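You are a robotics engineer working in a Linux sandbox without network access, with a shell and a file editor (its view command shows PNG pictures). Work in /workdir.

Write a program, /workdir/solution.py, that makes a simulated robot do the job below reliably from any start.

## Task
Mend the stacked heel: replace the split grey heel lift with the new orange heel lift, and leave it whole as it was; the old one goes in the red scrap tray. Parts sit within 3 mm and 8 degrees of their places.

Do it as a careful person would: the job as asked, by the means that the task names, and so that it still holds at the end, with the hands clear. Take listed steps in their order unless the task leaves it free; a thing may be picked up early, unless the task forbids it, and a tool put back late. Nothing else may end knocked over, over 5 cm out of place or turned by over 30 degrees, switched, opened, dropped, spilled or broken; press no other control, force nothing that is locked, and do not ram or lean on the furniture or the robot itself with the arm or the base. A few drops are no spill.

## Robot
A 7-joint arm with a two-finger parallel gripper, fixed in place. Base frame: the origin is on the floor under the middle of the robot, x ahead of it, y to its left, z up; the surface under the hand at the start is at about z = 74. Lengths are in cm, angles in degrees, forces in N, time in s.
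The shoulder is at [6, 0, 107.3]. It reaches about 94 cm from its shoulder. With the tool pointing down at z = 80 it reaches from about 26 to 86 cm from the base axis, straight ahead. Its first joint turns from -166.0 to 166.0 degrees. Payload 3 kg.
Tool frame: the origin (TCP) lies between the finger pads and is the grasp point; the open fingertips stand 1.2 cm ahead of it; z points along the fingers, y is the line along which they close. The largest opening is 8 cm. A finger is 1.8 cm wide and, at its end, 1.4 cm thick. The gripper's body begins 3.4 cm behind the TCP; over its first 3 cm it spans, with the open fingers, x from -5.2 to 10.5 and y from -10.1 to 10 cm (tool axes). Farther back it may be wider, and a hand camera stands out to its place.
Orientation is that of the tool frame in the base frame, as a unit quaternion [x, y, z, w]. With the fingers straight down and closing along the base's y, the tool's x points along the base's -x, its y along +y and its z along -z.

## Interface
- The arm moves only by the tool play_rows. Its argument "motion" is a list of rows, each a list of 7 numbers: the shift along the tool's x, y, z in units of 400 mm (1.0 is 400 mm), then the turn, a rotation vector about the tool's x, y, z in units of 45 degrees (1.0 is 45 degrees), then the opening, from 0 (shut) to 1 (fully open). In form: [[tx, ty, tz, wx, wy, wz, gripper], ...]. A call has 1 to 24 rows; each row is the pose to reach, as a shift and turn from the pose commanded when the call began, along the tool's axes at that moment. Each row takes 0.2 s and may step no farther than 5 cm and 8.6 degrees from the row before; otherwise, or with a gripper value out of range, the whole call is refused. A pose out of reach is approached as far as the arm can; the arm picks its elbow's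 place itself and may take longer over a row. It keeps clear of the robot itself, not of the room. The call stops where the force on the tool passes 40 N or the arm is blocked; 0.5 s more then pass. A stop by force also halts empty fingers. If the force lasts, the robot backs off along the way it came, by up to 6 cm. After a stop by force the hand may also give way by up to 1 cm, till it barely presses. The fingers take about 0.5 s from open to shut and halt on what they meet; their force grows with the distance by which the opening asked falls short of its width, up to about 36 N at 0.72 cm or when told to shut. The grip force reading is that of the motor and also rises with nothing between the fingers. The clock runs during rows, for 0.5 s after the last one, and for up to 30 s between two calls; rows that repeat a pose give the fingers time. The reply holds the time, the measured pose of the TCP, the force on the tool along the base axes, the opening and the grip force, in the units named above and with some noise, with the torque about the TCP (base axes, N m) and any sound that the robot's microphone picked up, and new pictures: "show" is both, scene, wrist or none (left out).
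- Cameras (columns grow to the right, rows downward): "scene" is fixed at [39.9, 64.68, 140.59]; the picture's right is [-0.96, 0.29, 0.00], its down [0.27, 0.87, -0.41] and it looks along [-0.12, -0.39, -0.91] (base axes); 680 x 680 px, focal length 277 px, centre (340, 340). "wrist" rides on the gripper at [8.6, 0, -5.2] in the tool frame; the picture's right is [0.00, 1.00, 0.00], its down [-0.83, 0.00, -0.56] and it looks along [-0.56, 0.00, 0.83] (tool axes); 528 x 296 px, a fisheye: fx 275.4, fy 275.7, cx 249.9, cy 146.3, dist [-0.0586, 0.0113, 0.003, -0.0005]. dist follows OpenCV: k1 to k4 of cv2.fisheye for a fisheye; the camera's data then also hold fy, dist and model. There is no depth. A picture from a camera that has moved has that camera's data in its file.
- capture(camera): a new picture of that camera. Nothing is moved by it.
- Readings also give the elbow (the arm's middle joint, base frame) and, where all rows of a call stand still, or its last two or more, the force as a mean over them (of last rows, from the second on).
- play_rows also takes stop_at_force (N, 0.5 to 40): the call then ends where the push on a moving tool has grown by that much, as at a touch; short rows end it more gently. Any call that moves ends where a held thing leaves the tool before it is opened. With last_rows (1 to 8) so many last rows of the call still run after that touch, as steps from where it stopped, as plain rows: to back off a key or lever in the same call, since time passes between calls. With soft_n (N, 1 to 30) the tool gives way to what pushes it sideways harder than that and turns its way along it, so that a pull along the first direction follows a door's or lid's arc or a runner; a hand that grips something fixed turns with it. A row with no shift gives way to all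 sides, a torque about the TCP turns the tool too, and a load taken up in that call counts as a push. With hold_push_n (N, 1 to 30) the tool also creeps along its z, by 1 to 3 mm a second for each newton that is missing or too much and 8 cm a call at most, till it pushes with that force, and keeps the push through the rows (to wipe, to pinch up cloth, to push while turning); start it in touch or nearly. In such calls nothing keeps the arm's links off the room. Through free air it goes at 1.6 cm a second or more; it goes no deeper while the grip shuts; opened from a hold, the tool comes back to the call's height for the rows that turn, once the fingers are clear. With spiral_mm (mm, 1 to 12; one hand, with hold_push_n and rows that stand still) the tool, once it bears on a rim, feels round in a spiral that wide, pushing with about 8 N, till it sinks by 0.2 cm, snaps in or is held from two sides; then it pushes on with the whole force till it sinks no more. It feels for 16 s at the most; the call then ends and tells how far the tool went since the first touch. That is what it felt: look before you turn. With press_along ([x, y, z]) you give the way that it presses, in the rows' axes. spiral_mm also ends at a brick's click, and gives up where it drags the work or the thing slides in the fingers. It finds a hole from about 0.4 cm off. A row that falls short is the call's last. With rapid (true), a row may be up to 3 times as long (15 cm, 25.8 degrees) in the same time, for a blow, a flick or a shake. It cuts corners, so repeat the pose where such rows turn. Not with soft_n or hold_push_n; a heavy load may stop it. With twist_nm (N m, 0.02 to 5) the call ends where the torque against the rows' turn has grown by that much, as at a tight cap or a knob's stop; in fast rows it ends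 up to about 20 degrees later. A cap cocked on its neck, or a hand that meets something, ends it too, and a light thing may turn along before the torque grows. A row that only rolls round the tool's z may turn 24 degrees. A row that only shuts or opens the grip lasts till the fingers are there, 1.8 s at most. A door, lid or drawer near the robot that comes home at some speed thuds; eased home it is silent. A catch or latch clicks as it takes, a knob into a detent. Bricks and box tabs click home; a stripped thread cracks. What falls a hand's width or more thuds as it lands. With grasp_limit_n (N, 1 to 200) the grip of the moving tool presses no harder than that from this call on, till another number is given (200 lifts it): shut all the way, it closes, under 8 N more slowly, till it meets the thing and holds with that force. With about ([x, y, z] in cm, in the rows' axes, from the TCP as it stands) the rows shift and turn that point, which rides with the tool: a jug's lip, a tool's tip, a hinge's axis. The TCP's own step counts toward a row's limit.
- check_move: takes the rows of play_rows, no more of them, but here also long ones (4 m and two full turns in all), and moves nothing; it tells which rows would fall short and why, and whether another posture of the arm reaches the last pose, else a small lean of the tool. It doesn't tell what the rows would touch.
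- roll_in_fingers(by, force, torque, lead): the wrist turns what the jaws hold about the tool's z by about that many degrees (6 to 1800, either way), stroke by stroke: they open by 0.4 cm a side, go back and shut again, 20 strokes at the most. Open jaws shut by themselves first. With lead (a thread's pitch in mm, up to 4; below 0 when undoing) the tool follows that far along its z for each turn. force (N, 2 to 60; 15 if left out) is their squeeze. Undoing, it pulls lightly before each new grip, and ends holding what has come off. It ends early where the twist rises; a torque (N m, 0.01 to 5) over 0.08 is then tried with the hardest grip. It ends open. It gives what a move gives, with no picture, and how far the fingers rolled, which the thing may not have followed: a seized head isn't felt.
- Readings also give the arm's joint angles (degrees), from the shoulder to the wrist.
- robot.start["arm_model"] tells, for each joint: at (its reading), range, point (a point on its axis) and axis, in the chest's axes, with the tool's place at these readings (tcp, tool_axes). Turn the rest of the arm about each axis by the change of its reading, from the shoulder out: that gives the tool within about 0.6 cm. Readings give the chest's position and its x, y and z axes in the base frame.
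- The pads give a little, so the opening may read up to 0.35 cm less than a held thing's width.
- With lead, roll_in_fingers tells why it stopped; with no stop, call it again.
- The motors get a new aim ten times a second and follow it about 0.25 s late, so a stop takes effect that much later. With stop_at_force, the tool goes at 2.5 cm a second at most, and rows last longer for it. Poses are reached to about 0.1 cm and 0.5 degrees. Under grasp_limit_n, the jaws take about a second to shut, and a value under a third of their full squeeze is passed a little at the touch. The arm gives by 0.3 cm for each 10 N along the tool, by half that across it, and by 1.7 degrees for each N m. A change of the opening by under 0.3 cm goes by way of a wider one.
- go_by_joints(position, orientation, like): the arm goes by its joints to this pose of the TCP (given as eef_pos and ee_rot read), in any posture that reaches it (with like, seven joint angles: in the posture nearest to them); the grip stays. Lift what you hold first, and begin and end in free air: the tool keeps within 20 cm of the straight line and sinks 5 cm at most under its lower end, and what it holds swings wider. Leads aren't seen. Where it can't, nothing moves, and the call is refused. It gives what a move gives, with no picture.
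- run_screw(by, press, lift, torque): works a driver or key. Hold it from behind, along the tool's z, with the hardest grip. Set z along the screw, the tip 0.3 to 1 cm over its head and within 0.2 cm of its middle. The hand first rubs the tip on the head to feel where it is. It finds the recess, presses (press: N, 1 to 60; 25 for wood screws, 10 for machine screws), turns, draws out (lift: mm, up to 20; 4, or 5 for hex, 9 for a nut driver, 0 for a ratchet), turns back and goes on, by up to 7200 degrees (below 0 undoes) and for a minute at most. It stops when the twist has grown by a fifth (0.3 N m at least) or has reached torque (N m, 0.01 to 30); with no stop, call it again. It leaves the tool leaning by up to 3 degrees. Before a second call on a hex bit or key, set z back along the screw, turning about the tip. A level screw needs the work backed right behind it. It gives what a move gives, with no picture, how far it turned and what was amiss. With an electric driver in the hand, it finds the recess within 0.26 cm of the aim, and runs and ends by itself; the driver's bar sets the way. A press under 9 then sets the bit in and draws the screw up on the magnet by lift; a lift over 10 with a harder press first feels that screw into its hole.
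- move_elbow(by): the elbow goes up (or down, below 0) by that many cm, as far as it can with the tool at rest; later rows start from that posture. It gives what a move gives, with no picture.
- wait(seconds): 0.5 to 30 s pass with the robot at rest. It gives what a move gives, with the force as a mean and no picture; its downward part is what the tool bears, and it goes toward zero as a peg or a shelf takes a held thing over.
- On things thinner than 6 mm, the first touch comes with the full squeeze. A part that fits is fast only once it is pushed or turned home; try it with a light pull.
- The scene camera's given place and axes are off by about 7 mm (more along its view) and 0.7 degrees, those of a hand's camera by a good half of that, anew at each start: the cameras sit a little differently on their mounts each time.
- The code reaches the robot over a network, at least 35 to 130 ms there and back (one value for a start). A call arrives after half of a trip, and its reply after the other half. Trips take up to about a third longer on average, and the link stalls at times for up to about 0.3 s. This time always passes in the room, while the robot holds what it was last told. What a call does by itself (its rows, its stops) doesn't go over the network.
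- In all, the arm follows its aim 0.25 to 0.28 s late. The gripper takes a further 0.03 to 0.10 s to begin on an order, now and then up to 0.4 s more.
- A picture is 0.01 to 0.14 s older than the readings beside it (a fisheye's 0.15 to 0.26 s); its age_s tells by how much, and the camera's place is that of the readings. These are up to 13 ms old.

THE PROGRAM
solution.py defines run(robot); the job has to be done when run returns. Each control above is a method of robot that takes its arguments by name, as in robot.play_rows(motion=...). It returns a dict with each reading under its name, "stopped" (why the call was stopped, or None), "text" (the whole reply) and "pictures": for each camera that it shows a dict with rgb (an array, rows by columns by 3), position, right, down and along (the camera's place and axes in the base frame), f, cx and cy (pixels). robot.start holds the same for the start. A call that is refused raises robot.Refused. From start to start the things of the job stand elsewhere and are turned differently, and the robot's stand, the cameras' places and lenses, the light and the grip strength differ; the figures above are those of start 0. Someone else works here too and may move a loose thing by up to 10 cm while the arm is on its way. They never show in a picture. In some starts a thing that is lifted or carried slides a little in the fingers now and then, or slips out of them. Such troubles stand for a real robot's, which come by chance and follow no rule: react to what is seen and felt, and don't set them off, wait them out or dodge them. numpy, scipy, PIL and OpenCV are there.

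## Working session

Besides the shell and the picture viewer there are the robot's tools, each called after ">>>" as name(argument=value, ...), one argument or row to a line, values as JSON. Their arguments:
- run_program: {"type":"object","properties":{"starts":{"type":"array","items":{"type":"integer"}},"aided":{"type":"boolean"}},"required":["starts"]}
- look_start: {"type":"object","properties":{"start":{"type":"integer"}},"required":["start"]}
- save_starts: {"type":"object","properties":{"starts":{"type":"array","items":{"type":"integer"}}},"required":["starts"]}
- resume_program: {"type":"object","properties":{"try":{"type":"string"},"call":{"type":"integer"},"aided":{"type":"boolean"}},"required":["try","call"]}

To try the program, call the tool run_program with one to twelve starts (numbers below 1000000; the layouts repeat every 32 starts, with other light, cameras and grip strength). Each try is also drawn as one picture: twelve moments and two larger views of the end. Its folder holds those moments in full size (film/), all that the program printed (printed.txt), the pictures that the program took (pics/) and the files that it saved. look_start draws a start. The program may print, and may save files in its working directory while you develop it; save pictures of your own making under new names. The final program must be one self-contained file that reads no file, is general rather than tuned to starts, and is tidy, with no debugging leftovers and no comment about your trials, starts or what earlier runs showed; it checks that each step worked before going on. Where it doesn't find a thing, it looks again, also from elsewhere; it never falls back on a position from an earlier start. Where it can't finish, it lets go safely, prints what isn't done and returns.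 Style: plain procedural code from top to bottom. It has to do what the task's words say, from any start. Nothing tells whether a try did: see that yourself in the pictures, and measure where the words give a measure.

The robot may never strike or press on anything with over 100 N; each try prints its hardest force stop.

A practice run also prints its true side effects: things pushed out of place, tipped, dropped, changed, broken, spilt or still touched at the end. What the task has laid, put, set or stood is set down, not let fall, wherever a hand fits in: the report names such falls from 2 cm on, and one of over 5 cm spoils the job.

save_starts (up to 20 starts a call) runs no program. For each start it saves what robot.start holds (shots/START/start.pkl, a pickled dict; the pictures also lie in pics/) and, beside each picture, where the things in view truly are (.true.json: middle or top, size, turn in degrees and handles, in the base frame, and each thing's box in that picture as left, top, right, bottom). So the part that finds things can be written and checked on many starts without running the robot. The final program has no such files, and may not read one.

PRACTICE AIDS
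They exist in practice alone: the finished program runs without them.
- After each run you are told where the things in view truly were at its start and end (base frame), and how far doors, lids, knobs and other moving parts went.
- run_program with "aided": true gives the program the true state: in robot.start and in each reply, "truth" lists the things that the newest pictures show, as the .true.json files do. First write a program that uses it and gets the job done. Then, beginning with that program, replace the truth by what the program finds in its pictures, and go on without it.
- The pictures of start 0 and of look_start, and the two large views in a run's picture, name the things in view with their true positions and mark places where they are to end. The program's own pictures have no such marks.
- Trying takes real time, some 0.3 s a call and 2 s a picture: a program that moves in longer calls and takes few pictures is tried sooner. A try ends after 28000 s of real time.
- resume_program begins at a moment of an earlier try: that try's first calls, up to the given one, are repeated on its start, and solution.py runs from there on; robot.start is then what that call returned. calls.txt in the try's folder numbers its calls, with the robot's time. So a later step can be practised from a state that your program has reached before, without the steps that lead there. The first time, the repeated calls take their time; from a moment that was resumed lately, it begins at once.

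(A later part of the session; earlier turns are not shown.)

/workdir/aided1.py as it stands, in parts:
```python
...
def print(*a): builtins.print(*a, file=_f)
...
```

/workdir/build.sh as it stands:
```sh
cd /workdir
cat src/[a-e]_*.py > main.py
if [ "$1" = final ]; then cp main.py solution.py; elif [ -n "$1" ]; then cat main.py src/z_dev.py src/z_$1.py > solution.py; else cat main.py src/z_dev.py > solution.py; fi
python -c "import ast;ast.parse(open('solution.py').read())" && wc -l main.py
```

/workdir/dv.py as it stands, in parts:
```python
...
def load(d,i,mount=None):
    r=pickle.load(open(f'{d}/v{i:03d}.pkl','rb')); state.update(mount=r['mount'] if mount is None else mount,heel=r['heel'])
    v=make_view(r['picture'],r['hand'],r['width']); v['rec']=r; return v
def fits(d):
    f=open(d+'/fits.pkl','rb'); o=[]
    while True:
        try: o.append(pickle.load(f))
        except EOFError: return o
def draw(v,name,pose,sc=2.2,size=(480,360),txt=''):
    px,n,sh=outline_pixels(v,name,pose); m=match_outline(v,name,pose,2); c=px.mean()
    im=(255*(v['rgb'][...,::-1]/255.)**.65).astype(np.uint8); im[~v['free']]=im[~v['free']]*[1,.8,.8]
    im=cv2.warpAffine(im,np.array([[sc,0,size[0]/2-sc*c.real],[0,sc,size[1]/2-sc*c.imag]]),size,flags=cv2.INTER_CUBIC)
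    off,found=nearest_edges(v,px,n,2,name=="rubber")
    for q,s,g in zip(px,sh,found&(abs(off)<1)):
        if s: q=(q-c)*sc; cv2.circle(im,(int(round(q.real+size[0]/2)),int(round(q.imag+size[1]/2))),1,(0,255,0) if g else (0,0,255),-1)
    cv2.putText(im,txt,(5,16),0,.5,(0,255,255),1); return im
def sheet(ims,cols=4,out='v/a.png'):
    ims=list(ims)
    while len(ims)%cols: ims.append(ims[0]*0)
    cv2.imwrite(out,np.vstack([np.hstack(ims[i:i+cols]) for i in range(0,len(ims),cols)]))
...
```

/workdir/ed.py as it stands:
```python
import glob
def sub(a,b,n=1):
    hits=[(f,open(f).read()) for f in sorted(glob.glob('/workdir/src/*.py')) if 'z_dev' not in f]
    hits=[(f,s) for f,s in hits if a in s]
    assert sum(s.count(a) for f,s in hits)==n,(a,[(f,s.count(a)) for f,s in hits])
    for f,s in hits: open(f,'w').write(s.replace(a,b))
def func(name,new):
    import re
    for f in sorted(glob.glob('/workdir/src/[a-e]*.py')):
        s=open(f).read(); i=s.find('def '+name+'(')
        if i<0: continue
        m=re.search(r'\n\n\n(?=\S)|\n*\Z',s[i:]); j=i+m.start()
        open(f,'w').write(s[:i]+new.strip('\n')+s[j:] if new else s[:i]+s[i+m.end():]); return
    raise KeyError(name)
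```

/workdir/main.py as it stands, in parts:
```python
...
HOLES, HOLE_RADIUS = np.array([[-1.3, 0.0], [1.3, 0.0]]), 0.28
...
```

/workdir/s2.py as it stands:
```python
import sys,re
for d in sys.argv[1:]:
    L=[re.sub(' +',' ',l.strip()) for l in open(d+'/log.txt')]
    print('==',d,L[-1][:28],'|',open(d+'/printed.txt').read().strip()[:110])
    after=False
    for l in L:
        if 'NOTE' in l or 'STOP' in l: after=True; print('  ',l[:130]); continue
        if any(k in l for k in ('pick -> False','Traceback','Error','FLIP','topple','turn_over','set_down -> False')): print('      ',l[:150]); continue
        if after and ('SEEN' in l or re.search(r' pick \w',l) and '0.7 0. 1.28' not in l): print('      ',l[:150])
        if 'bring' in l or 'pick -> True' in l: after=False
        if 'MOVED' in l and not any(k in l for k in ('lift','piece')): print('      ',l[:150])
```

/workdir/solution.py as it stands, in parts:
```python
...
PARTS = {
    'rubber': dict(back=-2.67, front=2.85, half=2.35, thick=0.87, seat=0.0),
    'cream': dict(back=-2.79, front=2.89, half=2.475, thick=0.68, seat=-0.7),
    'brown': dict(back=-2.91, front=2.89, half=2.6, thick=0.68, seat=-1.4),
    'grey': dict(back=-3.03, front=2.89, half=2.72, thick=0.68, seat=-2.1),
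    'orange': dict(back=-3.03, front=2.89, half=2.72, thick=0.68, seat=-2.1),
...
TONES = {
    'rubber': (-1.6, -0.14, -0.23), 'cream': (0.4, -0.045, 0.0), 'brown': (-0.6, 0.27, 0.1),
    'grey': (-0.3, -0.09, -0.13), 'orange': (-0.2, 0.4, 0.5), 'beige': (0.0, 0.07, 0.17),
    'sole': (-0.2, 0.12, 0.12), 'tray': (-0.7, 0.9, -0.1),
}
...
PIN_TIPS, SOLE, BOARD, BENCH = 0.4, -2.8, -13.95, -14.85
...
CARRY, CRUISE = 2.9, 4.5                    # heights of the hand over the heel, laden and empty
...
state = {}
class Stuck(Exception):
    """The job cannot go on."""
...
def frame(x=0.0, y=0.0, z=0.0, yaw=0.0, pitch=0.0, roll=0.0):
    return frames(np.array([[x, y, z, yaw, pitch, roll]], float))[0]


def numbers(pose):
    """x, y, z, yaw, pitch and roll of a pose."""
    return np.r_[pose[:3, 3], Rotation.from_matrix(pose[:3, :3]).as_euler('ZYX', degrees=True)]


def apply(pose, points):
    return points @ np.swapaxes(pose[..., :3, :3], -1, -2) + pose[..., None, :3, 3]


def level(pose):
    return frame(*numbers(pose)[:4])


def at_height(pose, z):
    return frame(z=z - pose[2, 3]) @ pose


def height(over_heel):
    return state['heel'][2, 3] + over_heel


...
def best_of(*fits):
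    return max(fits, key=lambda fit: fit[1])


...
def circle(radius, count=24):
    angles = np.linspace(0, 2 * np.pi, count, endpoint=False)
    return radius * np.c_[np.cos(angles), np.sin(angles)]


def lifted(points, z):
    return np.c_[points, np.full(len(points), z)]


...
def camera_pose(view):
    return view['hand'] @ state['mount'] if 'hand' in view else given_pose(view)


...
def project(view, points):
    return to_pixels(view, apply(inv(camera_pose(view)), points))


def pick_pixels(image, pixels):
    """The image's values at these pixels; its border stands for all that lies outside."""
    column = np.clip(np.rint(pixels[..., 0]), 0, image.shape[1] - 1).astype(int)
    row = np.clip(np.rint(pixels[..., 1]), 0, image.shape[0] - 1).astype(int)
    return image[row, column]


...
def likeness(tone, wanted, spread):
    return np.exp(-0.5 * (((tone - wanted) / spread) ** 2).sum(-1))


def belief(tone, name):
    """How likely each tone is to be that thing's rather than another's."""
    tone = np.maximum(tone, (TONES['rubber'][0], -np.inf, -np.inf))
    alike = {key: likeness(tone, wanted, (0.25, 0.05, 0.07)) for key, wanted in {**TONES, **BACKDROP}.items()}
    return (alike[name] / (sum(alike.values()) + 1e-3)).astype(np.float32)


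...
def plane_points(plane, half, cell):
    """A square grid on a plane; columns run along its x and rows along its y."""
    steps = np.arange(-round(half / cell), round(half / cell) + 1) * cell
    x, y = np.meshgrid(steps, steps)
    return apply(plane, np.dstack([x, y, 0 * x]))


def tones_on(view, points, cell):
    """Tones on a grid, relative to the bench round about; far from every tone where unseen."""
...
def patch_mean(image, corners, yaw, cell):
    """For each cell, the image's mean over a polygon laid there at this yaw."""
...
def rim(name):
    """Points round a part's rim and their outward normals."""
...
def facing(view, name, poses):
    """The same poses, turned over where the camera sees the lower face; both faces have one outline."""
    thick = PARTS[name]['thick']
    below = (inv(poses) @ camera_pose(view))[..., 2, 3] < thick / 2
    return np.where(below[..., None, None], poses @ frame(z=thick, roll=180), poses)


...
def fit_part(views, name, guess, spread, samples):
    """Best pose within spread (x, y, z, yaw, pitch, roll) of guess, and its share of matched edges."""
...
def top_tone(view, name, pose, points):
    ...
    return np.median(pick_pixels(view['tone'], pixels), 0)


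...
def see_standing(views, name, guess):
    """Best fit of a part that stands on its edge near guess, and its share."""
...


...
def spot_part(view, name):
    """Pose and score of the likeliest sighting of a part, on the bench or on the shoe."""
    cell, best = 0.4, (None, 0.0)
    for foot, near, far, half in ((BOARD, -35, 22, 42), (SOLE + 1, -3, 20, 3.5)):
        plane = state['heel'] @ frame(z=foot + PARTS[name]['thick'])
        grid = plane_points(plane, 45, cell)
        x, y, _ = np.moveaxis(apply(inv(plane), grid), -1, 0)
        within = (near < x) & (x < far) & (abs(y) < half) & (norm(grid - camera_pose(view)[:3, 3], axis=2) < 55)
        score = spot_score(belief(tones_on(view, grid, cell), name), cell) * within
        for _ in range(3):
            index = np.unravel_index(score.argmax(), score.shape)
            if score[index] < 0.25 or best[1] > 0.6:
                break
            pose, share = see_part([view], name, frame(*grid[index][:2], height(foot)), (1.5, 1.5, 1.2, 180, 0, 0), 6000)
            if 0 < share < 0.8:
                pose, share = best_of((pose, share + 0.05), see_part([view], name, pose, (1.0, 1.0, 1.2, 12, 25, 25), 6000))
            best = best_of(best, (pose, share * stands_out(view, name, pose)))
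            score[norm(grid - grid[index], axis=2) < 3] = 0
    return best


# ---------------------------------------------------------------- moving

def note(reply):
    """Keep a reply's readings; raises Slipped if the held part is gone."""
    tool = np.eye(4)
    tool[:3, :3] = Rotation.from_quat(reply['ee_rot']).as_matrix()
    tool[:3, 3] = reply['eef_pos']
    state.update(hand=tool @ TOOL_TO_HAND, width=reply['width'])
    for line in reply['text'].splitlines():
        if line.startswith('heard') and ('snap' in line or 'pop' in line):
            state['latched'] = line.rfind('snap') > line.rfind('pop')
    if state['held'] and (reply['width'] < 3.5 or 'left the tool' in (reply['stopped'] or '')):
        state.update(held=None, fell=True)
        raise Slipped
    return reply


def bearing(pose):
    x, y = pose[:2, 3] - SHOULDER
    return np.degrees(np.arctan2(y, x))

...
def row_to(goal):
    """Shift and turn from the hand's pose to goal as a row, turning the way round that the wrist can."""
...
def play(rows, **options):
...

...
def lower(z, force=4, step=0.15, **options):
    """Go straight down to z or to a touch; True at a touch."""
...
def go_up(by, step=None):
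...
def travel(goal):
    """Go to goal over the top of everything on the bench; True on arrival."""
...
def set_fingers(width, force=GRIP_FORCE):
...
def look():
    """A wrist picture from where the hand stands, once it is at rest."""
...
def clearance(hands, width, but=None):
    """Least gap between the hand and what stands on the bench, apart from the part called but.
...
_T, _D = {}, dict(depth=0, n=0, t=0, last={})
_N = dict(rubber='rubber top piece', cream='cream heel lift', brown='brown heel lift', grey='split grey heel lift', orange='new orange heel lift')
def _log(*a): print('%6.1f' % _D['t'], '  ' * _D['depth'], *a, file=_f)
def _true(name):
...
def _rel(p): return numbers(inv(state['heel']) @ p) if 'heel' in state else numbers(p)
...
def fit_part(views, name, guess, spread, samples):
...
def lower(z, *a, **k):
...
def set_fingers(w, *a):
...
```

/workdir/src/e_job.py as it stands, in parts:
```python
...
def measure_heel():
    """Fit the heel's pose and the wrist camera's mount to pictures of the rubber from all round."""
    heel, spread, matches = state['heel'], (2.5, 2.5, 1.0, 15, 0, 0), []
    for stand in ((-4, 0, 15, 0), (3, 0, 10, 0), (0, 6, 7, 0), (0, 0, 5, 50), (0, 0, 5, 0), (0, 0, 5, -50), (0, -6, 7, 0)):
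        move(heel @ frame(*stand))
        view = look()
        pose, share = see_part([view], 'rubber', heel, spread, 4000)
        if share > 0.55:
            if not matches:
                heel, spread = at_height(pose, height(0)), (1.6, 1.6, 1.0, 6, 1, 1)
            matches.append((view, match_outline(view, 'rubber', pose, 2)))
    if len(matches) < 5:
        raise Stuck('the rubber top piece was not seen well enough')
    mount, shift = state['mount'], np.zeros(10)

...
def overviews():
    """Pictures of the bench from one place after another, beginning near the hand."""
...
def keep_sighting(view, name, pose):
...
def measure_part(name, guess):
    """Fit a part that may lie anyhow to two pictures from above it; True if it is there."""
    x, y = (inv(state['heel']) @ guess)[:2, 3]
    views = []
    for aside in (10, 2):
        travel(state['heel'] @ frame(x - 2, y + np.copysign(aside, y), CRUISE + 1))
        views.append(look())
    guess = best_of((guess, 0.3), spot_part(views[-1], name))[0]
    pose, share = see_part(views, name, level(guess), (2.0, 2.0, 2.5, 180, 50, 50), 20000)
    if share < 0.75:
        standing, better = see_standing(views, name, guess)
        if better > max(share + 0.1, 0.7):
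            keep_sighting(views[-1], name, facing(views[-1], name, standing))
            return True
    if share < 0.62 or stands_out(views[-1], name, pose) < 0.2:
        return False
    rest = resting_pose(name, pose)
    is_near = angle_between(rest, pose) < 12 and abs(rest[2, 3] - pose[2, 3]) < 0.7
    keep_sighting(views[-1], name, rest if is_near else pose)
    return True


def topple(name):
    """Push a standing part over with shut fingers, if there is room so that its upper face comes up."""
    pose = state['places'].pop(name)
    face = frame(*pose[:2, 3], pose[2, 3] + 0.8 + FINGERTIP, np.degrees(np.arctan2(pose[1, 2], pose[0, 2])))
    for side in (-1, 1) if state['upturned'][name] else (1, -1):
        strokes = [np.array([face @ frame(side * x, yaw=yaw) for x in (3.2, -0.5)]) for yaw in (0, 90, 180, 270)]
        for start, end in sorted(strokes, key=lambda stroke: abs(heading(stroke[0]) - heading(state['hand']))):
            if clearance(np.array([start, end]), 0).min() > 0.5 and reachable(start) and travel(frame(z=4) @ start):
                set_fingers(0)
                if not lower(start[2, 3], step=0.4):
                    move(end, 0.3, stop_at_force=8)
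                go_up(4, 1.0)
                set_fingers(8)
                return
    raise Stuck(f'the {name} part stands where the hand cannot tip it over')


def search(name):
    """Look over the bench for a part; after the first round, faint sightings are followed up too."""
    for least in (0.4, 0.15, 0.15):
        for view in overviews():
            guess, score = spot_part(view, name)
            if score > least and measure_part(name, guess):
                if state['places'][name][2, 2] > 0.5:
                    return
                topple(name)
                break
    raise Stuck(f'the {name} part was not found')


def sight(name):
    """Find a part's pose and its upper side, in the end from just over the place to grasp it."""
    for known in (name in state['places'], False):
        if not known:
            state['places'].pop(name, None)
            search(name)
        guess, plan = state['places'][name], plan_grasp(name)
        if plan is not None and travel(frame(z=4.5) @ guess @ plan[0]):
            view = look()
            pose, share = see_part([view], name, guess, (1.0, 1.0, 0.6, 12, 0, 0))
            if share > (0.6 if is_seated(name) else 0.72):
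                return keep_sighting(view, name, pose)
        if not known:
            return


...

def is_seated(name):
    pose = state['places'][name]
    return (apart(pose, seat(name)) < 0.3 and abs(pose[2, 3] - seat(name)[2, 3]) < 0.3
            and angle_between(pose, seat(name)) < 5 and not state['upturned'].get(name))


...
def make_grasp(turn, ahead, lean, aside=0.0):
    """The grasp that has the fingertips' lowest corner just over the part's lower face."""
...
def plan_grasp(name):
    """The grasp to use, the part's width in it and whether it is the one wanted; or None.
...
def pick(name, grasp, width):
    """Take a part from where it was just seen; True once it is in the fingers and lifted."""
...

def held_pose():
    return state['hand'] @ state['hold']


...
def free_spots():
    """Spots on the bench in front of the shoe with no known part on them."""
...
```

```bash
cd /workdir && cat > /tmp/e.py <<'EOF'
from ed import *
func('see_part','''def colour_of(tone):
    return max(TONES, key=lambda name: likeness(tone, TONES[name], (0.8, 0.1, 0.13)))


def see_part(views, name, guess, spread, samples=2000):
    """As fit_part, but with no share at all if the colour inside the outline is another thing's."""
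    pose, share = fit_part(views, name, guess, spread, samples)
    return pose, share * (colour_of(top_tone(views[-1], name, pose, circle(2.0))) == name)
''')
func('see_standing','''def see_standing(views, name, spot, yaws):
    """As see_part, for a part on its edge near a spot; its faces may be in shade, so its upper edge is judged."""
    stands = [frame(*spot[:2], height(BENCH + 3), yaw, 90) for yaw in yaws]
    pose, share = best_of(*(fit_part(views, name, stand, (1.2, 2.5, 2.0, 180, 17, 17), 6000) for stand in stands))
    points, normals = rim(name)
    upper = apply(pose, lifted(points[normals @ pose[2, :2] > 0.5], PARTS[name]['thick'] / 2))
    tone = np.median(pick_pixels(views[-1]['tone'], project(views[-1], upper)), 0)
    return facing(views[-1], name, pose), share * (colour_of(tone) == name)
''')
sub('spot_part(','spot_lying(',3)
sub('"""Pose and score of the likeliest sighting of a part, on the bench or on the shoe."""','"""Pose and score of the likeliest sighting of a part that lies on the bench or on the shoe."""')
sub('''            score[norm(grid - grid[index], axis=2) < 3] = 0
    return best
''','''            score[norm(grid - grid[index], axis=2) < 3] = 0
    return best


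def spot_standing(view, name):
    """Pose and score of the likeliest sighting of a part on its edge, which shows as a bar of its colour."""
    cell, best = 0.25, (None, 0.0)
    plane = state['heel'] @ frame(z=BENCH + 5.2)
    grid = plane_points(plane, 42, cell)
    within = (apply(inv(plane), grid)[..., 0] < 22) & (norm(grid - camera_pose(view)[:3, 3], axis=2) < 38)
    colour, yaws = belief(tones_on(view, grid, cell), name), range(0, 180, 15)
    bar = np.array([(-0.2, -1.5), (0.2, -1.5), (0.2, 1.5), (-0.2, 1.5)])
    middle, left, right = np.array([[patch_mean(colour, bar + [x, 0], yaw, cell) for yaw in yaws] for x in (0, -1, 1)])
    score = (middle - np.maximum(left, right)) * within
    for _ in range(3):
        turn, *index = np.unravel_index(score.argmax(), score.shape)
        if score.max() < max(best[1], 0.4):
            break
        spot = grid[tuple(index)]
        pose, share = see_standing([view], name, spot, [numbers(plane)[3] + yaws[turn]])
        best = best_of(best, (pose, share * score.max()))
        score[:, norm(grid - spot, axis=2) < 4] = 0
    return best
''')
sub('''    guess = best_of((guess, 0.3), spot_lying(views[-1], name))[0]
    pose, share = see_part(views, name, level(guess), (2.0, 2.0, 2.5, 180, 50, 50), 20000)
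    if share < 0.75:
        standing, better = see_standing(views, name, guess)
        if better > max(share + 0.1, 0.7):
            keep_sighting(views[-1], name, facing(views[-1], name, standing))
            return True
''','''    closer = best_of((guess, 0.3), spot_lying(views[-1], name))[0]
    pose, share = see_part(views, name, frame(*closer[:3, 3]), (2.0, 2.0, 2.5, 180, 50, 50), 20000)
    if share < 0.75:
        standing, better = see_standing(views, name, guess[:3, 3], range(0, 180, 30))
        if better > max(share + 0.1, 0.65):
            keep_sighting(views[-1], name, standing)
            return True
''')
func('search','''def search(name):
    """Look over the bench for a part lying, then standing; last, faint sightings are followed up too."""
    for spot, least in ((spot_lying, 0.4), (spot_standing, 0.4), (spot_lying, 0.15)):
        for view in overviews():
            guess, score = spot(view, name)
            if score > least and measure_part(name, guess):
                return
    raise Stuck(f'the {name} part was not found')
''')
sub('''        guess, plan = state['places'][name], plan_grasp(name)
''','''        guess, plan = state['places'][name], None if is_standing(name) else plan_grasp(name)
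''')
sub('''def is_seated(name):''','''def is_standing(name):
    return state['places'][name][2, 2] < 0.45


def is_seated(name):''')
sub('''            sight(name)
            if is_there(name):''','''            sight(name)
            if is_standing(name):
                topple(name)
                continue
            if is_there(name):''')
import re
s=open('src/e_job.py').read()
i=s.index('def topple('); j=s.index('def search(')
t=s[i:j]; s=s[:i]+s[j:]
s=s.replace('def held_pose(',t+'def held_pose(')
open('src/e_job.py','w').write(s)
EOF
PYTHONPATH=. python /tmp/e.py; sed -i 's/spot_part/spot_lying/' ts.py t*.py; cat > src/z_stand.py <<'EOF'


# ---- practice only: stand parked parts on edge, to exercise the recovery
_done = set()
_park = park
def park():
    name = state['held']; _park()
    if name in _done or name == 'grey': return
    _done.add(name)
    rng = np.random.default_rng(int(state['robot'].start['pictures']['scene']['rgb'].sum()) + len(_done))
    sight(name)
    if not pick(name, make_grasp(0, -0.6, -20), 2 * PARTS[name]['half']): return
    lean, pivot = 55, frame(z=-0.85)
    for spot in free_spots():
        for yaw in rng.permutation([90, -90, 135, -45, 60, -70, 110, 20]):
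            end = spot @ frame(0, 0, 0, yaw)
            hands = np.array([end @ frame(x, 0, z, 0, pitch) @ inv(pivot) for x, z, pitch in ((-1, 3.6, lean), (0, 3.6, lean))])
            if clearance(hands, 7.5).min() < 0.3 or not all(map(reachable, hands)): continue
            travel(at_height(level(hands[0]), height(CARRY + 1.5)) @ frame(pitch=-20))
            travel(frame(z=2.0) @ hands[0]); lower(hands[0][2, 3] - 2.0)
            start = level(state['hand'] @ pivot)
            set_fingers(0, 6); state['held'] = None
            play([row_to(start @ frame(x, 0, -.1 * x, 0, lean) @ inv(pivot)) for x in np.linspace(.1, .95, 6)], stop_at_force=15)
            set_fingers(7); go_up(5, 1.0); look()
            _log('NOTE stood', name, _T[_N[name]]['tilt']); state['places'].pop(name, None)
            raise Slipped
_sight = sight
def sight(name):
    _sight(name); t = _true(name)
    if t is not None: _log('SEEN', name, _rel(state['places'][name]), 'err', numbers(inv(t) @ level(state['places'][name]))[:4], 'tilt', _T[_N[name]]['tilt'])
EOF
sh build.sh stand && cat > t11.py <<'EOF'
from dv import *
import time,warnings; warnings.simplefilter('ignore')
for d,n,ids in (('runs/017_start1','cream',(35,37,38,39)),('runs/016_start11','rubber',(17,18,19))):
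    for i in ids:
        v=load(d,i); t0=time.time(); p,s=spot_standing(v,n); print(n,i,'%.2f'%s,None if p is None else p[:3,3],'%.1f'%(time.time()-t0))
vs=[load('runs/017_start1',i) for i in (35,37)]
print(see_standing(vs,'cream',[29,43],range(0,180,30)))
EOF
python t11.py; tail -30 solution.py | head -5
```

```text
1146 main.py
cream 35 0.65 [29.65 43.37 77.38] 2.1
cream 37 0.64 [28.3  42.66 77.06] 2.1
cream 38 0.00 None 0.6
cream 39 0.43 [29.67 43.   76.57] 1.9
rubber 17 0.37 [39.36 42.96 78.27] 1.7
rubber 18 1.00 [13.84 55.38 76.76] 1.9
rubber 19 0.36 [51.84 55.78 77.19] 3.7
(array([[ 0.89, -0.33, -0.3 , 28.53],
       [ 0.31, -0.04,  0.95, 42.08],
       [-0.32, -0.94,  0.06, 76.83],
       [ 0.  ,  0.  ,  0.  ,  1.  ]]), np.float64(0.7436224489795918))


# ---- practice only: stand parked parts on edge, to exercise the recovery
_done = set()
_park = park
```

>>> run_program(
  starts=[1,3,4,7,13,15,16,18],
  aided=true,
)

```text
start 1: the program ran to its end; ended at 1113 s after 571 calls; force stops 0; side effects: none; picture: runs/018_start1/film.png
truly, at the start (base frame, cm): beige heel lift middle [33.3, 60.2, 86.3], turned 45.0 degrees; new orange heel lift middle [51.1, 53.9, 76.0], turned 45.0 degrees; brown heel lift middle [33.4, 60.3, 87.7], turned 45.0 degrees; cream heel lift middle [33.5, 60.4, 88.4], turned 45.0 degrees; rubber top piece middle [33.5, 60.4, 89.3], turned 45.0 degrees; split grey heel lift middle [33.4, 60.3, 87.0], turned 45.0 degrees; scrap top [60.2, 46.1, 75.3], turned -45.0 degrees
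truly, at the end (base frame, cm): beige heel lift middle [33.4, 60.3, 86.3], turned 45.0 degrees; new orange heel lift middle [33.5, 60.3, 87.0], turned 45.0 degrees; brown heel lift middle [33.5, 60.3, 87.7], turned 45.0 degrees; cream heel lift middle [33.5, 60.4, 88.4], turned 45.0 degrees; rubber top piece middle [33.5, 60.4, 89.3], turned 44.0 degrees; split grey heel lift middle [60.0, 46.1, 75.6], turned -45.0 degrees; scrap top [60.2, 46.1, 75.3], turned -45.0 degrees; heeling stand middle [39.7, 66.6, 82.1], turned 45.0 degrees; heel board middle [39.7, 66.6, 74.8], turned -45.0 degrees; red scrap tray middle [60.2, 46.1, 76.3], turned -45.0 degrees; heel leaflet middle [65.6, 81.4, 87.3], turned -47.0 degrees
The heel is mended and the split lift is in the scrap tray.

start 3: the program ran to its end; ended at 798 s after 412 calls; force stops 0; side effects: none; picture: runs/018_start3/film.png
truly, at the start (base frame, cm): beige heel lift middle [40.4, 46.1, 86.3], turned 45.0 degrees; new orange heel lift middle [58.1, 39.8, 76.0], turned 45.0 degrees; brown heel lift middle [40.5, 46.2, 87.7], turned 45.0 degrees; cream heel lift middle [40.5, 46.2, 88.4], turned 45.0 degrees; rubber top piece middle [40.6, 46.2, 89.3], turned 45.0 degrees; split grey heel lift middle [40.5, 46.1, 87.0], turned 45.0 degrees; scrap top [67.3, 32.0, 75.3], turned -45.0 degrees; heeling stand middle [46.8, 52.5, 82.1], turned 45.0 degrees
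truly, at the end (base frame, cm): beige heel lift middle [40.4, 46.1, 86.3], turned 45.0 degrees; new orange heel lift middle [40.5, 46.2, 87.0], turned 45.0 degrees; brown heel lift middle [40.6, 46.1, 87.7], turned 45.0 degrees; cream heel lift middle [40.6, 46.1, 88.4], turned 45.0 degrees; rubber top piece middle [40.6, 46.2, 89.3], turned 45.0 degrees; split grey heel lift middle [66.9, 32.0, 75.6], turned -45.0 degrees; scrap top [67.3, 32.0, 75.3], turned -45.0 degrees; heeling stand middle [46.8, 52.5, 82.1], turned 45.0 degrees; heel board middle [46.8, 52.5, 74.8], turned -45.0 degrees; red scrap tray middle [67.3, 32.0, 76.3], turned -45.0 degrees; heel leaflet middle [72.3, 67.5, 87.3], turned -47.0 degrees
The heel is mended and the split lift is in the scrap tray.

start 4: the program ran to its end; ended at 620 s after 347 calls; force stops 0; side effects: none; picture: runs/018_start4/film.png
truly, at the start (base frame, cm): beige heel lift middle [44.0, 56.7, 86.3], turned 45.0 degrees; new orange heel lift middle [61.7, 50.4, 76.0], turned 45.0 degrees; brown heel lift middle [44.0, 56.8, 87.7], turned 45.0 degrees; cream heel lift middle [44.1, 56.8, 88.4], turned 45.0 degrees; rubber top piece middle [44.1, 56.9, 89.3], turned 45.0 degrees; split grey heel lift middle [44.0, 56.7, 87.0], turned 45.0 degrees; scrap top [70.9, 42.6, 75.3], turned -45.0 degrees
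truly, at the end (base frame, cm): beige heel lift middle [43.9, 56.7, 86.3], turned 45.0 degrees; new orange heel lift middle [44.0, 56.8, 87.0], turned 45.0 degrees; brown heel lift middle [44.0, 56.9, 87.7], turned 45.0 degrees; cream heel lift middle [44.2, 56.8, 88.4], turned 45.0 degrees; rubber top piece middle [44.1, 56.8, 89.3], turned 45.0 degrees; split grey heel lift middle [70.5, 42.6, 75.6], turned -45.0 degrees; scrap top [70.9, 42.6, 75.3], turned -45.0 degrees; heeling stand middle [50.4, 63.1, 82.1], turned 45.0 degrees; heel board middle [50.3, 63.1, 74.8], turned -45.0 degrees; red scrap tray middle [70.9, 42.6, 76.3], turned -45.0 degrees; heel leaflet middle [64.3, 89.0, 87.3], turned -47.0 degrees
The heel is mended and the split lift is in the scrap tray.

start 7: the program ran to its end; ended at 1020 s after 517 calls; force stops 0; side effects: none; picture: runs/018_start7/film.png
truly, at the start (base frame, cm): beige heel lift middle [40.4, 60.2, 86.3], turned 45.0 degrees; new orange heel lift middle [58.1, 53.9, 76.0], turned 45.0 degrees; brown heel lift middle [40.5, 60.3, 87.7], turned 45.0 degrees; cream heel lift middle [40.5, 60.3, 88.4], turned 45.0 degrees; rubber top piece middle [40.6, 60.4, 89.3], turned 45.0 degrees; split grey heel lift middle [40.5, 60.3, 87.0], turned 45.0 degrees; scrap top [67.3, 46.1, 75.3], turned -45.0 degrees
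truly, at the end (base frame, cm): beige heel lift middle [40.4, 60.2, 86.3], turned 45.0 degrees; new orange heel lift middle [40.5, 60.3, 87.0], turned 45.0 degrees; brown heel lift middle [40.5, 60.3, 87.7], turned 45.0 degrees; cream heel lift middle [40.5, 60.4, 88.4], turned 45.0 degrees; rubber top piece middle [40.6, 60.4, 89.3], turned 45.0 degrees; split grey heel lift middle [67.1, 46.0, 75.6], turned -45.0 degrees; scrap top [67.4, 46.2, 75.3], turned -45.0 degrees; heeling stand middle [46.8, 66.6, 82.1], turned 45.0 degrees; heel board middle [46.8, 66.6, 74.8], turned -45.0 degrees; red scrap tray middle [67.4, 46.2, 76.3], turned -45.0 degrees; heel leaflet middle [63.8, 88.0, 87.3], turned -43.0 degrees
The heel is mended and the split lift is in the scrap tray.

start 13: the program ran to its end; ended at 681 s after 389 calls; force stops 0; side effects: none; picture: runs/018_start13/film.png
truly, at the start (base frame, cm): beige heel lift middle [76.2, 24.0, 86.3], turned 0.0 degrees; new orange heel lift middle [84.2, 7.0, 76.0], turned 0.0 degrees; brown heel lift middle [76.3, 24.0, 87.7], turned 0.0 degrees; cream heel lift middle [76.4, 24.0, 88.4], turned 0.0 degrees; rubber top piece middle [76.4, 24.0, 89.3], turned 0.0 degrees; split grey heel lift middle [76.2, 24.0, 87.0], turned 0.0 degrees; scrap top [85.2, -5.0, 75.3], turned -90.0 degrees; yellow right-foot shoe last middle [39.0, -59.8, 107.4], turned 99.0 degrees
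truly, at the end (base frame, cm): beige heel lift middle [76.2, 23.9, 86.3], turned 0.0 degrees; new orange heel lift middle [76.2, 24.1, 87.0], turned 0.0 degrees; brown heel lift middle [76.4, 24.0, 87.7], turned 0.0 degrees; cream heel lift middle [76.4, 23.9, 88.4], turned 0.0 degrees; rubber top piece middle [76.4, 24.0, 89.3], turned 0.0 degrees; split grey heel lift middle [85.1, -4.8, 75.6], turned -91.0 degrees; scrap top [85.2, -5.0, 75.3], turned -90.0 degrees; heeling stand middle [85.2, 24.0, 82.1], turned 0.0 degrees; heel board middle [85.2, 24.0, 74.8], turned -90.0 degrees; red scrap tray middle [85.2, -5.0, 76.3], turned -90.0 degrees; heel leaflet middle [114.3, 16.4, 87.3], turned -91.0 degrees
The heel is mended and the split lift is in the scrap tray.

start 15: the program ran to its end; ended at 963 s after 509 calls; force stops 0; side effects: none; picture: runs/018_start15/film.png
truly, at the start (base frame, cm): beige heel lift middle [47.5, 53.2, 86.3], turned 45.0 degrees; new orange heel lift middle [65.2, 46.9, 76.0], turned 45.0 degrees; brown heel lift middle [47.6, 53.3, 87.7], turned 45.0 degrees; cream heel lift middle [47.6, 53.3, 88.4], turned 45.0 degrees; rubber top piece middle [47.6, 53.3, 89.3], turned 45.0 degrees; split grey heel lift middle [47.5, 53.2, 87.0], turned 45.0 degrees; scrap top [71.3, 39.8, 75.3], turned -49.0 degrees
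truly, at the end (base frame, cm): beige heel lift middle [47.4, 53.2, 86.3], turned 45.0 degrees; new orange heel lift middle [47.5, 53.3, 87.0], turned 45.0 degrees; brown heel lift middle [47.6, 53.3, 87.7], turned 45.0 degrees; cream heel lift middle [47.7, 53.3, 88.4], turned 44.0 degrees; rubber top piece middle [47.7, 53.3, 89.3], turned 45.0 degrees; split grey heel lift middle [71.3, 39.7, 75.6], turned -45.0 degrees; scrap top [71.6, 39.7, 75.3], turned -49.0 degrees; heeling stand middle [53.9, 59.5, 82.1], turned 45.0 degrees; heel board middle [53.9, 59.6, 74.8], turned -45.0 degrees; red scrap tray middle [71.6, 39.7, 76.3], turned -49.0 degrees; heel leaflet middle [81.2, 70.3, 87.3], turned -48.0 degrees
The heel is mended and the split lift is in the scrap tray.

start 16: the program ran to its end; ended at 1064 s after 544 calls; force stops 0; side effects: none; picture: runs/018_start16/film.png
truly, at the start (base frame, cm): beige heel lift middle [36.9, 63.8, 86.3], turned 45.0 degrees; new orange heel lift middle [54.6, 57.4, 76.0], turned 45.0 degrees; brown heel lift middle [37.0, 63.8, 87.7], turned 45.0 degrees; cream heel lift middle [37.0, 63.9, 88.4], turned 45.0 degrees; rubber top piece middle [37.1, 63.9, 89.3], turned 45.0 degrees; split grey heel lift middle [36.9, 63.8, 87.0], turned 45.0 degrees; scrap top [63.8, 49.6, 75.3], turned -45.0 degrees; yellow right-foot shoe last middle [69.8, -21.8, 107.4], turned 144.0 degrees
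truly, at the end (base frame, cm): beige heel lift middle [36.9, 63.7, 86.3], turned 45.0 degrees; new orange heel lift middle [36.9, 63.8, 87.0], turned 45.0 degrees; brown heel lift middle [37.0, 63.8, 87.7], turned 45.0 degrees; cream heel lift middle [37.0, 63.8, 88.4], turned 46.0 degrees; rubber top piece middle [37.1, 63.9, 89.3], turned 45.0 degrees; split grey heel lift middle [63.4, 49.8, 75.6], turned -45.0 degrees; scrap top [63.8, 49.6, 75.3], turned -45.0 degrees; heeling stand middle [43.3, 70.1, 82.1], turned 45.0 degrees; heel board middle [43.3, 70.1, 74.8], turned -45.0 degrees; red scrap tray middle [63.8, 49.6, 76.3], turned -45.0 degrees; heel leaflet middle [68.6, 83.4, 87.3], turned -41.0 degrees
The heel is mended and the split lift is in the scrap tray.

start 18: the program ran to its end; ended at 676 s after 370 calls; force stops 0; side effects: none; picture: runs/018_start18/film.png
truly, at the start (base frame, cm): beige heel lift middle [40.4, 60.2, 86.3], turned 45.0 degrees; new orange heel lift middle [58.1, 53.9, 76.0], turned 45.0 degrees; brown heel lift middle [40.5, 60.3, 87.7], turned 45.0 degrees; cream heel lift middle [40.5, 60.3, 88.4], turned 45.0 degrees; rubber top piece middle [40.6, 60.4, 89.3], turned 45.0 degrees; split grey heel lift middle [40.5, 60.3, 87.0], turned 45.0 degrees; scrap top [67.3, 46.1, 75.3], turned -45.0 degrees
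truly, at the end (base frame, cm): beige heel lift middle [40.4, 60.3, 86.3], turned 45.0 degrees; new orange heel lift middle [40.5, 60.3, 87.0], turned 45.0 degrees; brown heel lift middle [40.5, 60.4, 87.7], turned 45.0 degrees; cream heel lift middle [40.7, 60.3, 88.4], turned 45.0 degrees; rubber top piece middle [40.6, 60.4, 89.3], turned 45.0 degrees; split grey heel lift middle [66.8, 46.4, 75.6], turned -45.0 degrees; scrap top [67.3, 46.1, 75.3], turned -45.0 degrees; heeling stand middle [46.8, 66.6, 82.1], turned 45.0 degrees; heel board middle [46.8, 66.6, 74.8], turned -45.0 degrees; red scrap tray middle [67.3, 46.1, 76.3], turned -45.0 degrees; heel leaflet middle [68.7, 82.7, 87.3], turned -44.0 degrees
The heel is mended and the split lift is in the scrap tray.
```

```bash
cd /workdir; python s2.py runs/018* | cut -c1-140
```

```text
== runs/018_start1 1113.2 END real 1656 s heel  | The heel is mended and the split lift is in the scrap tray.
   145.9 NOTE stood rubber 0
       175.6 SEEN rubber [-11.88 -12.32 -14.77 134.54 0. 0. ] err [-0.03 -0.02 0.21 -0.62] tilt 0
   252.2 NOTE stood cream 0
       279.8 SEEN cream [-11.99 7.94 -14.75 134.71 0. 0. ] err [ 0.09 -0.01 0.21 -0.45] tilt 0
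   356.4 NOTE stood brown 90
       559.7 SEEN brown [ -13.56 19.51 -12.04 -31.72 89.39 -166.67] err [ 0.47 0.01 0.32 13.12] tilt 90
       559.7 topple brown
       620.9 SEEN brown [-11.55 17.59 -14.81 135.4 -0. 0. ] err [0.03 0.03 0.15 0.24] tilt 0
   825.4 STOP stopped in row 8: the held thing left the tool; the commanded pose is now the measured one [16.82, 58.06, 85.07] 1.32
       852.7 SEEN cream [-17.19 8.49 -14.75 -4.58 0. 0. ] err [-0.09 0.02 0.21 0.26] tilt 0
   875.0 STOP stopped in row 13: the held thing left the tool; the commanded pose is now the measured one [31.4, 59.87, 91.7] 2.55
       906.4 SEEN cream [ -6.41 1.01 -14.18 143.87 9.45 -7.19] err [-0.05 -0.02 0.08 0.71] tilt 170
       906.4 pick cream [ 1.1 -0. 1.44 180. -12. 0. ] 4.91 gap 0.32
   925.0 STOP stopped in row 8: the held thing left the tool; the commanded pose is now the measured one [26.05, 55.59, 85.81] 1.31
       955.5 SEEN cream [ -8.07 0.79 -14.71 136.66 0. 0. ] err [ 0.08 -0.01 0.25 0.5 ] tilt 180
       955.5 pick cream [ 2.07 -0. 1.53 180. -22. 0. ] 4.86 gap 0.41
== runs/018_start13 680.8 END real 1072 s heel [ | The heel is mended and the split lift is in the scrap tray.
   145.8 NOTE stood rubber 90
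       193.3 SEEN rubber [-13.83 -10.23 -12.01 16.01 89.29 -93.99] err [ 0.56 0.02 0.53 85.95] tilt 90
       193.3 topple rubber
       237.5 FLIP [-0.87 -1.02] 180
       250.4 FLIP [-0.62 -0.62] 180
       250.4 SEEN rubber [-12.78 -13.09 -14.86 109.97 0. 0. ] err [-0.01 0. 0.08 -0.1 ] tilt 180
   308.4 STOP stopped in row 10: the held thing left the tool; the commanded pose is now the measured one [62.26, 34.3, 93.36] 0.0
       334.6 SEEN cream [-14.07 10.1 -14.85 -64.74 0. 0. ] err [ 0.04 -0.04 0.07 0.19] tilt 0
   389.9 STOP stopped in row 11: the held thing left the tool; the commanded pose is now the measured one [61.5, 23.94, 91.81] 0.52
       415.0 SEEN brown [-15.18 -0.26 -14.92 -1.24 -0. 0. ] err [ 0.03 0.04 -0. -0.31] tilt 0
       597.9 FLIP [-0.64 -0.65] 180
       609.8 turn_over
== runs/018_start15 962.8 END real 1560 s heel [ | The heel is mended and the split lift is in the scrap tray.
   139.8 NOTE stood rubber 0
       164.0 SEEN rubber [-16.24 -7.84 -14.81 -45.45 0. 0. ] err [-0.05 0.03 0.13 -0.38] tilt 0
   235.1 NOTE stood cream 90
       406.6 SEEN cream [ -14.07 9.29 -11.93 -164.88 89.83 105.06] err [ -0.3 -0.01 0.49 104.2 ] tilt 90
       406.6 topple cream
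       467.8 SEEN cream [-14.05 6.63 -14.78 90.31 0. 0. ] err [ 0.01 -0.04 0.14 0.39] tilt 0
   540.4 NOTE stood brown 90
       584.6 SEEN brown [ -13.95 19.71 -11.96 3.5 88.96 -106.14] err [ -0.33 0.06 0.36 -106.43] tilt 90
       584.6 topple brown
       640.1 SEEN brown [-12.97 16.94 -14.84 109.86 -0. 0. ] err [-0.01 -0.05 0.08 -0.07] tilt 180
       703.2 pick -> False
   787.0 NOTE stood orange 0
       812.6 SEEN orange [-15.51 -22.59 -14.83 60.46 0. 0. ] err [-0.04 -0.02 0.09 0.53] tilt 0
== runs/018_start16 1064.1 END real 1677 s heel  | The heel is mended and the split lift is in the scrap tray.
   134.2 NOTE stood rubber 0
       161.7 SEEN rubber [-13.02 -12.9 -14.8 110.09 0. -0. ] err [-0.01 0.02 0.14 0.08] tilt 0
   236.6 NOTE stood cream 90
       416.0 SEEN cream [ -13.77 9.78 -12.07 -122.04 89.65 127.31] err [ 0.4 -0.01 0.35 -53.05] tilt 90
       416.0 topple cream
       481.6 SEEN cream [-12.8 6.98 -14.83 110.17 0. 0. ] err [-0.05 0.01 0.09 0.16] tilt 180
   556.4 NOTE stood brown 0
       586.0 SEEN brown [-11.97 17.82 -14.86 135.23 -0. 0. ] err [-0.02 -0. 0.06 0.22] tilt 0
   735.8 STOP stopped in row 8: the held thing left the tool; the commanded pose is now the measured one [28.54, 61.67, 91.81] 0.01
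       765.9 SEEN cream [-11.2 5.12 -14.86 96.33 0. 0. ] err [0. 0.01 0.06 0.32] tilt 180
   781.3 STOP stopped in row 8: the held thing left the tool; the commanded pose is now the measured one [24.83, 60.04, 85.26] 0.0
       814.5 SEEN cream [-11.13 5.04 -14.85 92.42 0. 0. ] err [-0.01 0. 0.07 0.41] tilt 180
       814.5 pick cream [ 0.25 0. 1.47 0. 15. 0. ] 4.93 gap 0.52
   905.4 STOP stopped in row 11: the held thing left the tool; the commanded pose is now the measured one [36.27, 45.79, 89.09] 0.02
       937.2 SEEN rubber [ -21.44 -23.42 -12.28 -135.73 0.94 90.66] err [ 0.15 0.36 0.66 -0.74] tilt 90
       937.2 topple rubber
       987.7 SEEN rubber [ -19.65 -25.08 -14.82 -136.47 0. -0. ] err [0.06 0.01 0.12 0.52] tilt 0
       987.7 pick rubber [ 0. 0. 1.28 180. 0. 0. ] 4.68 gap 0.56
== runs/018_start18 675.7 END real 1069 s heel [ | The heel is mended and the split lift is in the scrap tray.
   137.8 NOTE stood rubber 90
       184.1 SEEN rubber [-14.1 -10.01 -11.91 20.21 88.83 -89.47] err [ 0.51 -0.05 0.64 90.23] tilt 90
       184.1 topple rubber
       226.9 FLIP [-0.69 -0.95] 180
       240.8 FLIP [-0.74 -0.8 ] 180
       240.8 SEEN rubber [-13.06 -12.8 -14.81 109.52 0. -0. ] err [ 0. 0.02 0.14 -0.46] tilt 180
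   269.7 STOP stopped in row 9: the held thing left the tool; the commanded pose is now the measured one [24.09, 58.03, 78.72] 1.1
       295.4 SEEN cream [-14.47 10.02 -14.83 0.49 0. 0. ] err [-0.02 0.03 0.1 0.51] tilt 0
   376.3 NOTE stood brown 0
       411.5 SEEN brown [-13.97 -3.43 -14.84 89.85 0. 0. ] err [ 0.01 -0.02 0.09 -0.13] tilt 0
       590.6 FLIP [-0.68 -0.8 ] 180
       605.6 turn_over
== runs/018_start3 797.7 END real 1373 s heel [ | The heel is mended and the split lift is in the scrap tray.
   141.6 NOTE stood rubber 0
       167.7 SEEN rubber [-13.89 -13.04 -14.8 89.95 0. 0. ] err [-0.06 -0.04 0.14 -0.03] tilt 0
   246.0 NOTE stood cream 90
       418.4 SEEN cream [ -14.04 10.08 -11.95 -17.35 88.6 -127.34] err [ 0.45 0.02 0.47 51.67] tilt 90
       418.4 topple cream
       482.4 SEEN cream [-13.04 7.41 -14.85 110.2 0. 0. ] err [-0.02 -0.01 0.07 0.22] tilt 180
   562.8 NOTE stood brown 0
       589.2 SEEN brown [-16.02 22.06 -14.81 -44.67 -0. 0. ] err [-0. 0.03 0.11 0.35] tilt 0
== runs/018_start4 619.8 END real 985 s heel [4 | The heel is mended and the split lift is in the scrap tray.
   136.7 NOTE stood rubber 90
       161.7 SEEN rubber [ -13.84 -10.04 -11.96 5.22 89.56 -129.62] err [ 0.54 -0.08 0.6 50.15] tilt 90
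       161.7 topple rubber
       206.5 FLIP [-0.82 -0.58] 180
       218.4 FLIP [-0.56 -0.57] 180
       218.4 SEEN rubber [-11.71 -12.11 -14.84 134.99 0. 0. ] err [ 0.07 0.05 0.12 -0.08] tilt 180
   239.8 STOP stopped in row 12: the held thing left the tool; the commanded pose is now the measured one [27.62, 54.51, 91.99] 0.19
       262.6 SEEN cream [-12.14 8.28 -14.84 0.23 0. 0. ] err [-0.02 0.05 0.1 0.16] tilt 0
   338.1 NOTE stood brown 0
       368.4 SEEN brown [-14. 16.8 -14.85 89.59 -0. 0. ] err [-0. 0.01 0.09 -0.48] tilt 0
       537.1 FLIP [-0.52 -0.52] 180
       550.2 turn_over
== runs/018_start7 1019.5 END real 1643 s heel  | The heel is mended and the split lift is in the scrap tray.
   111.4 STOP stopped in row 7: the held thing left the tool; the commanded pose is now the measured one [37.23, 43.01, 84.45] 0.54
       149.6 SEEN rubber [-15.05 -9.67 -15.33 -7.34 -30.88 23.41] err [ 0.37 0.19 -0.38 -3.16] tilt 0
   227.1 NOTE stood cream 90
       396.3 SEEN cream [-13.75 10.1 -11.92 -20.72 53.47 97.53] err [ 0.59 -0.24 0.51 -81.54] tilt 90
       396.3 topple cream
       457.4 SEEN cream [ -12.65 12.43 -14.77 -119.37 0. 0. ] err [ 0.04 0.01 0.16 -0.18] tilt 180
       508.1 pick -> False
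   692.8 STOP stopped in row 11: the held thing left the tool; the commanded pose is now the measured one [22.72, 60.03, 91.88] 1.04
       844.9 SEEN cream [-28.94 19.46 -12.37 162.56 1.91 -90.96] err [-0.08 -0.39 0.36 0.74] tilt 90
       844.9 topple cream
       912.4 SEEN cream [-28.24 21.39 -14.77 165.43 0. 0. ] err [-0.04 -0.03 0.16 -0.39] tilt 180
```

```bash
cd /workdir && f(){ awk -v a=$2 -v b=$3 '$1>a && $1<b' runs/018_start$1/log.txt | sed 's/  */ /g' | cut -c1-165; echo; }; f 7 110 165; f 7 488 525; f 15 688 720;  f 13 170 200 | tail -12; grep -h -B1 -A1 "tilt 90" runs/018_start{4,18}/log.txt | grep -E "holes|FLIP"
```

```text
 111.4 STOP stopped in row 7: the held thing left the tool; the commanded pose is now the measured one [37.23, 43.01, 84.45] 0.54
 112.8 sight rubber
 112.8 search rubber
 116.0 fit v17 rubber [-15.32 -9.86 -14.9 -5.03 0. 0. ] 0.90 rubber [-1.38 -0.15 -0.24] err [ 0.12 -0.02 0.05 -0.85] 0
 121.7 fit v19 rubber [-15.36 -9.84 -14.96 -4.24 0. 0. ] 1.00 rubber [-1.31 -0.15 -0.24] err [ 0.08 -0.01 -0.01 -0.06] 0
 121.7 fit v19+ rubber [-15.05 -9.67 -15.33 -7.34 -30.88 23.41] 0.72 rubber [-1.32 -0.15 -0.24] err [ 0.37 0.19 -0.38 -3.16] 0
 121.7 fit v19+ rubber [ -16.67 -9.29 -11.71 -109.53 -46.8 -136. ] 0.35 rubber [-1.29 -0.14 -0.24] err [ -1.27 0.45 3.24 -105.34] 0
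 121.7 fit v19+ rubber [-15.12 -10.24 -12.91 65.55 76.01 67.26] 0.39 rubber [-1.3 -0.15 -0.24] err [ 0.35 -0.39 2.04 69.73] 0
 121.7 fit v19+ rubber [ -16.43 -10.8 -13.01 -32.55 -44.83 -119.97] 0.63 rubber [-1.27 -0.14 -0.24] err [ -0.92 -1.04 1.94 -28.37] 0
 121.7 fit v19+ rubber [ -16.06 -10.44 -13.78 -26.01 -40.66 -120.26] 0.69 rubber [-1.3 -0.15 -0.24] err [ -0.57 -0.66 1.17 -21.83] 0
 121.7 fit v19+ rubber [-16.19 -11.41 -12.35 140.08 -59.22 116.23] 0.62 rubber [-1.33 -0.12 -0.2 ] err [ -0.64 -1.63 2.6 144.26] 0
 121.7 fit v19+ rubber [ -16.19 -10.88 -12.26 -24.56 58.4 -116.2 ] 0.44 rubber [-1.34 -0.15 -0.23] err [ -0.67 -1.1 2.69 -20.38] 0
 121.7 resting_pose rubber [-15.05 -9.67 -15.33 -7.34 -30.88 23.41] -> [-15.05 -9.67 -14.85 -7.34 0. 0. ]
 121.7 holes [-0.03 0.01] 0
 149.6 fit v20 rubber [-15.44 -9.67 -14.95 -3.25 -32.32 21.26] 0.28 rubber [-1.8 -0.16 -0.24] err [-0.02 0.16 -0. 0.94] 0
 149.6 SEEN rubber [-15.05 -9.67 -15.33 -7.34 -30.88 23.41] err [ 0.37 0.19 -0.38 -3.16] tilt 0
 149.6 bring cream park is_aside
 149.6 sight cream
 158.8 fit v21 cream [-0.07 -0.01 -0.71 -0.15 0. 0. ] 0.91 cream [ 0.05 -0.02 0.03] err [ 0.03 -0.03 0.12 0.04] 0
 158.8 SEEN cream [-0.07 -0.01 -0.71 -0.15 0. 0. ] err [ 0.03 -0.03 0.12 0.04] tilt 0
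 158.8 pick cream [0.7 0. 1.28 0. 0. 0. ] 4.95 gap 0.16

 490.2 set_down -> True
 490.2 sight brown
 493.9 fit v53 brown [-14.05 0.02 -14.85 -0.32 0. 0. ] 0.91 brown [-0.78 0.29 0.1 ] err [-0.01 -0.04 0.08 -0.14] 0
 493.9 SEEN brown [-14.05 0.02 -14.85 -0.32 0. 0. ] err [-0.01 -0.04 0.08 -0.14] tilt 0
 493.9 pick brown [ -0.6 0. 1.52 0. -20. 0. ] 5.20 gap 0.51
 498.8 MOVED brown heel lift [30.6 50.4 74.3] [28.9 50.8 74.4] 46.0 0
 499.8 MOVED brown heel lift [28.9 50.8 74.4] [23.1 52.2 74.3] 56.0 0
 504.7 lower touch left 0.54 [-14.69 0.03 -12.79 -0.23 -19.71 0.33] [0.6, 0.0, 1.2]
 508.1 pick -> False
 508.1 sight brown
 514.7 fit v54 brown [-13.17 -0.04 -14.77 3. 0. 0. ] 0.15 cream [-0.13 0.01 0.02] err [ 3.53 -7.49 0.16 -7.82] 0
 514.7 search brown
 519.1 fit v55 brown [-18.09 6.6 -14.67 10.8 0. 0. ] 0.89 brown [-0.43 0.21 0.08] err [-0.05 -0.04 0.26 -0.02] 0

 693.5 fit v70 orange [ 7.99 -17.02 -13.12 0.02 -0. -0. ] 0.93 orange [-0.2 0.47 0.54] err [-0.03 -0.04 0.1 0.09] 0
 693.5 SEEN orange [ 7.99 -17.02 -13.12 0.02 -0. -0. ] err [-0.03 -0.04 0.1 0.09] tilt 0
 693.5 pick orange [0.7 0. 1.28 0. 0. 0. ] 5.44 gap 0.20
 703.2 pick -> False
 703.2 sight orange
 711.5 fit v71 orange [ 8. -16.98 -13.12 0.16 -0. -0. ] 0.98 orange [-0.42 0.46 0.51] err [-0.01 -0.01 0.1 0.23] 0
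 711.5 SEEN orange [ 8. -16.98 -13.12 0.16 -0. -0. ] err [-0.01 -0.01 0.1 0.23] tilt 0
 711.5 pick orange [ -0.07 -0. 1.28 -90. 0. 0. ] 5.92 gap 1.32

 193.3 fit v26 rubber [ -12.15 -11.12 -13.76 -160.87 0. 0. ] 0.29 cream [-0.27 0.02 -0.01] err [ 1.97 1.29 -1.22 -90.93] 90
 193.3 fit v26+ rubber [ -14.23 -10.47 -11.13 -127.74 -38.41 62.7 ] 0.47 grey [-0.65 0.01 -0.02] err [ 0.65 -0.43 1.41 -57.81] 90
 193.3 fit v26+ rubber [-15.64 -11.59 -11.74 4.14 -66.17 165.27] 0.38 cream [-0.23 0.02 0. ] err [ 1.21 -2.14 0.8 74.07] 90
 193.3 fit v26+ rubber [ -14.9 -11.83 -12.35 -27.51 -75.94 -109.04] 0.40 sole [-0.49 0.02 0.02] err [ 1.69 -1.53 0.19 42.43] 90
 193.3 fit v26+ rubber [ -13.49 -10.98 -11.39 -156.57 60.01 120.86] 0.34 cream [-0.42 0.02 -0. ] err [ 1.38 0.08 1.15 -86.63] 90
 193.3 fit v26+ rubber [ -13.64 -10.27 -12.32 -138.29 76.6 116.2 ] 0.78 grey [-1.51 -0.01 -0.05] err [ 0.66 0.18 0.22 -68.35] 90
 193.3 fit v26+ rubber [-13.83 -10.23 -12.01 16.01 89.29 -93.99] 1.00 grey [-0.75 -0.01 -0.04] err [ 0.56 0.02 0.53 85.95] 90
 193.3 fit v26+ rubber [-13.63 -10.42 -12.97 81.75 75.13 -68.39] 0.46 cream [-0.69 0.01 -0. ] err [ 0.81 0.14 -0.43 151.68] 90
 193.3 holes [-0.05 0.11] 90
 193.3 SEEN rubber [-13.83 -10.23 -12.01 16.01 89.29 -93.99] err [ 0.56 0.02 0.53 85.95] tilt 90
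 193.3 topple rubber

 161.7        holes [-0.23 -0.16] 90
 184.1        holes [0.08 0.  ] 90
```

```bash
cd /workdir && cat > t15.py <<'EOF'
from dv import *
import warnings; warnings.simplefilter('ignore')
ims=[]
for s in (13,18,4,16):
    d=f'runs/018_start{s}'
    F=[f for f in fits(d) if f['name']=='rubber' and len(f['views'])==2 and f['tilt']==90 and abs(f['pose'][2,2])<.3]
    f=max(F,key=lambda f:f['share'])
    for i in f['views']:
        v=load(d,i); p=facing(v,'rubber',f['pose'])
        c=[top_tone(v,'rubber',p,h+circle(.1))[0]-top_tone(v,'rubber',p,h+circle(.65))[0] for h in HOLES]
        e=(inv(p)@camera_pose(v))[:3,3]
        ims.append(draw(v,'rubber',p,sc=3,size=(360,280),txt='%d %s %.2f'%(s,np.array(c),e[2]/norm(e))))
sheet(ims)
EOF
python t15.py
```

```text
(no output)
```

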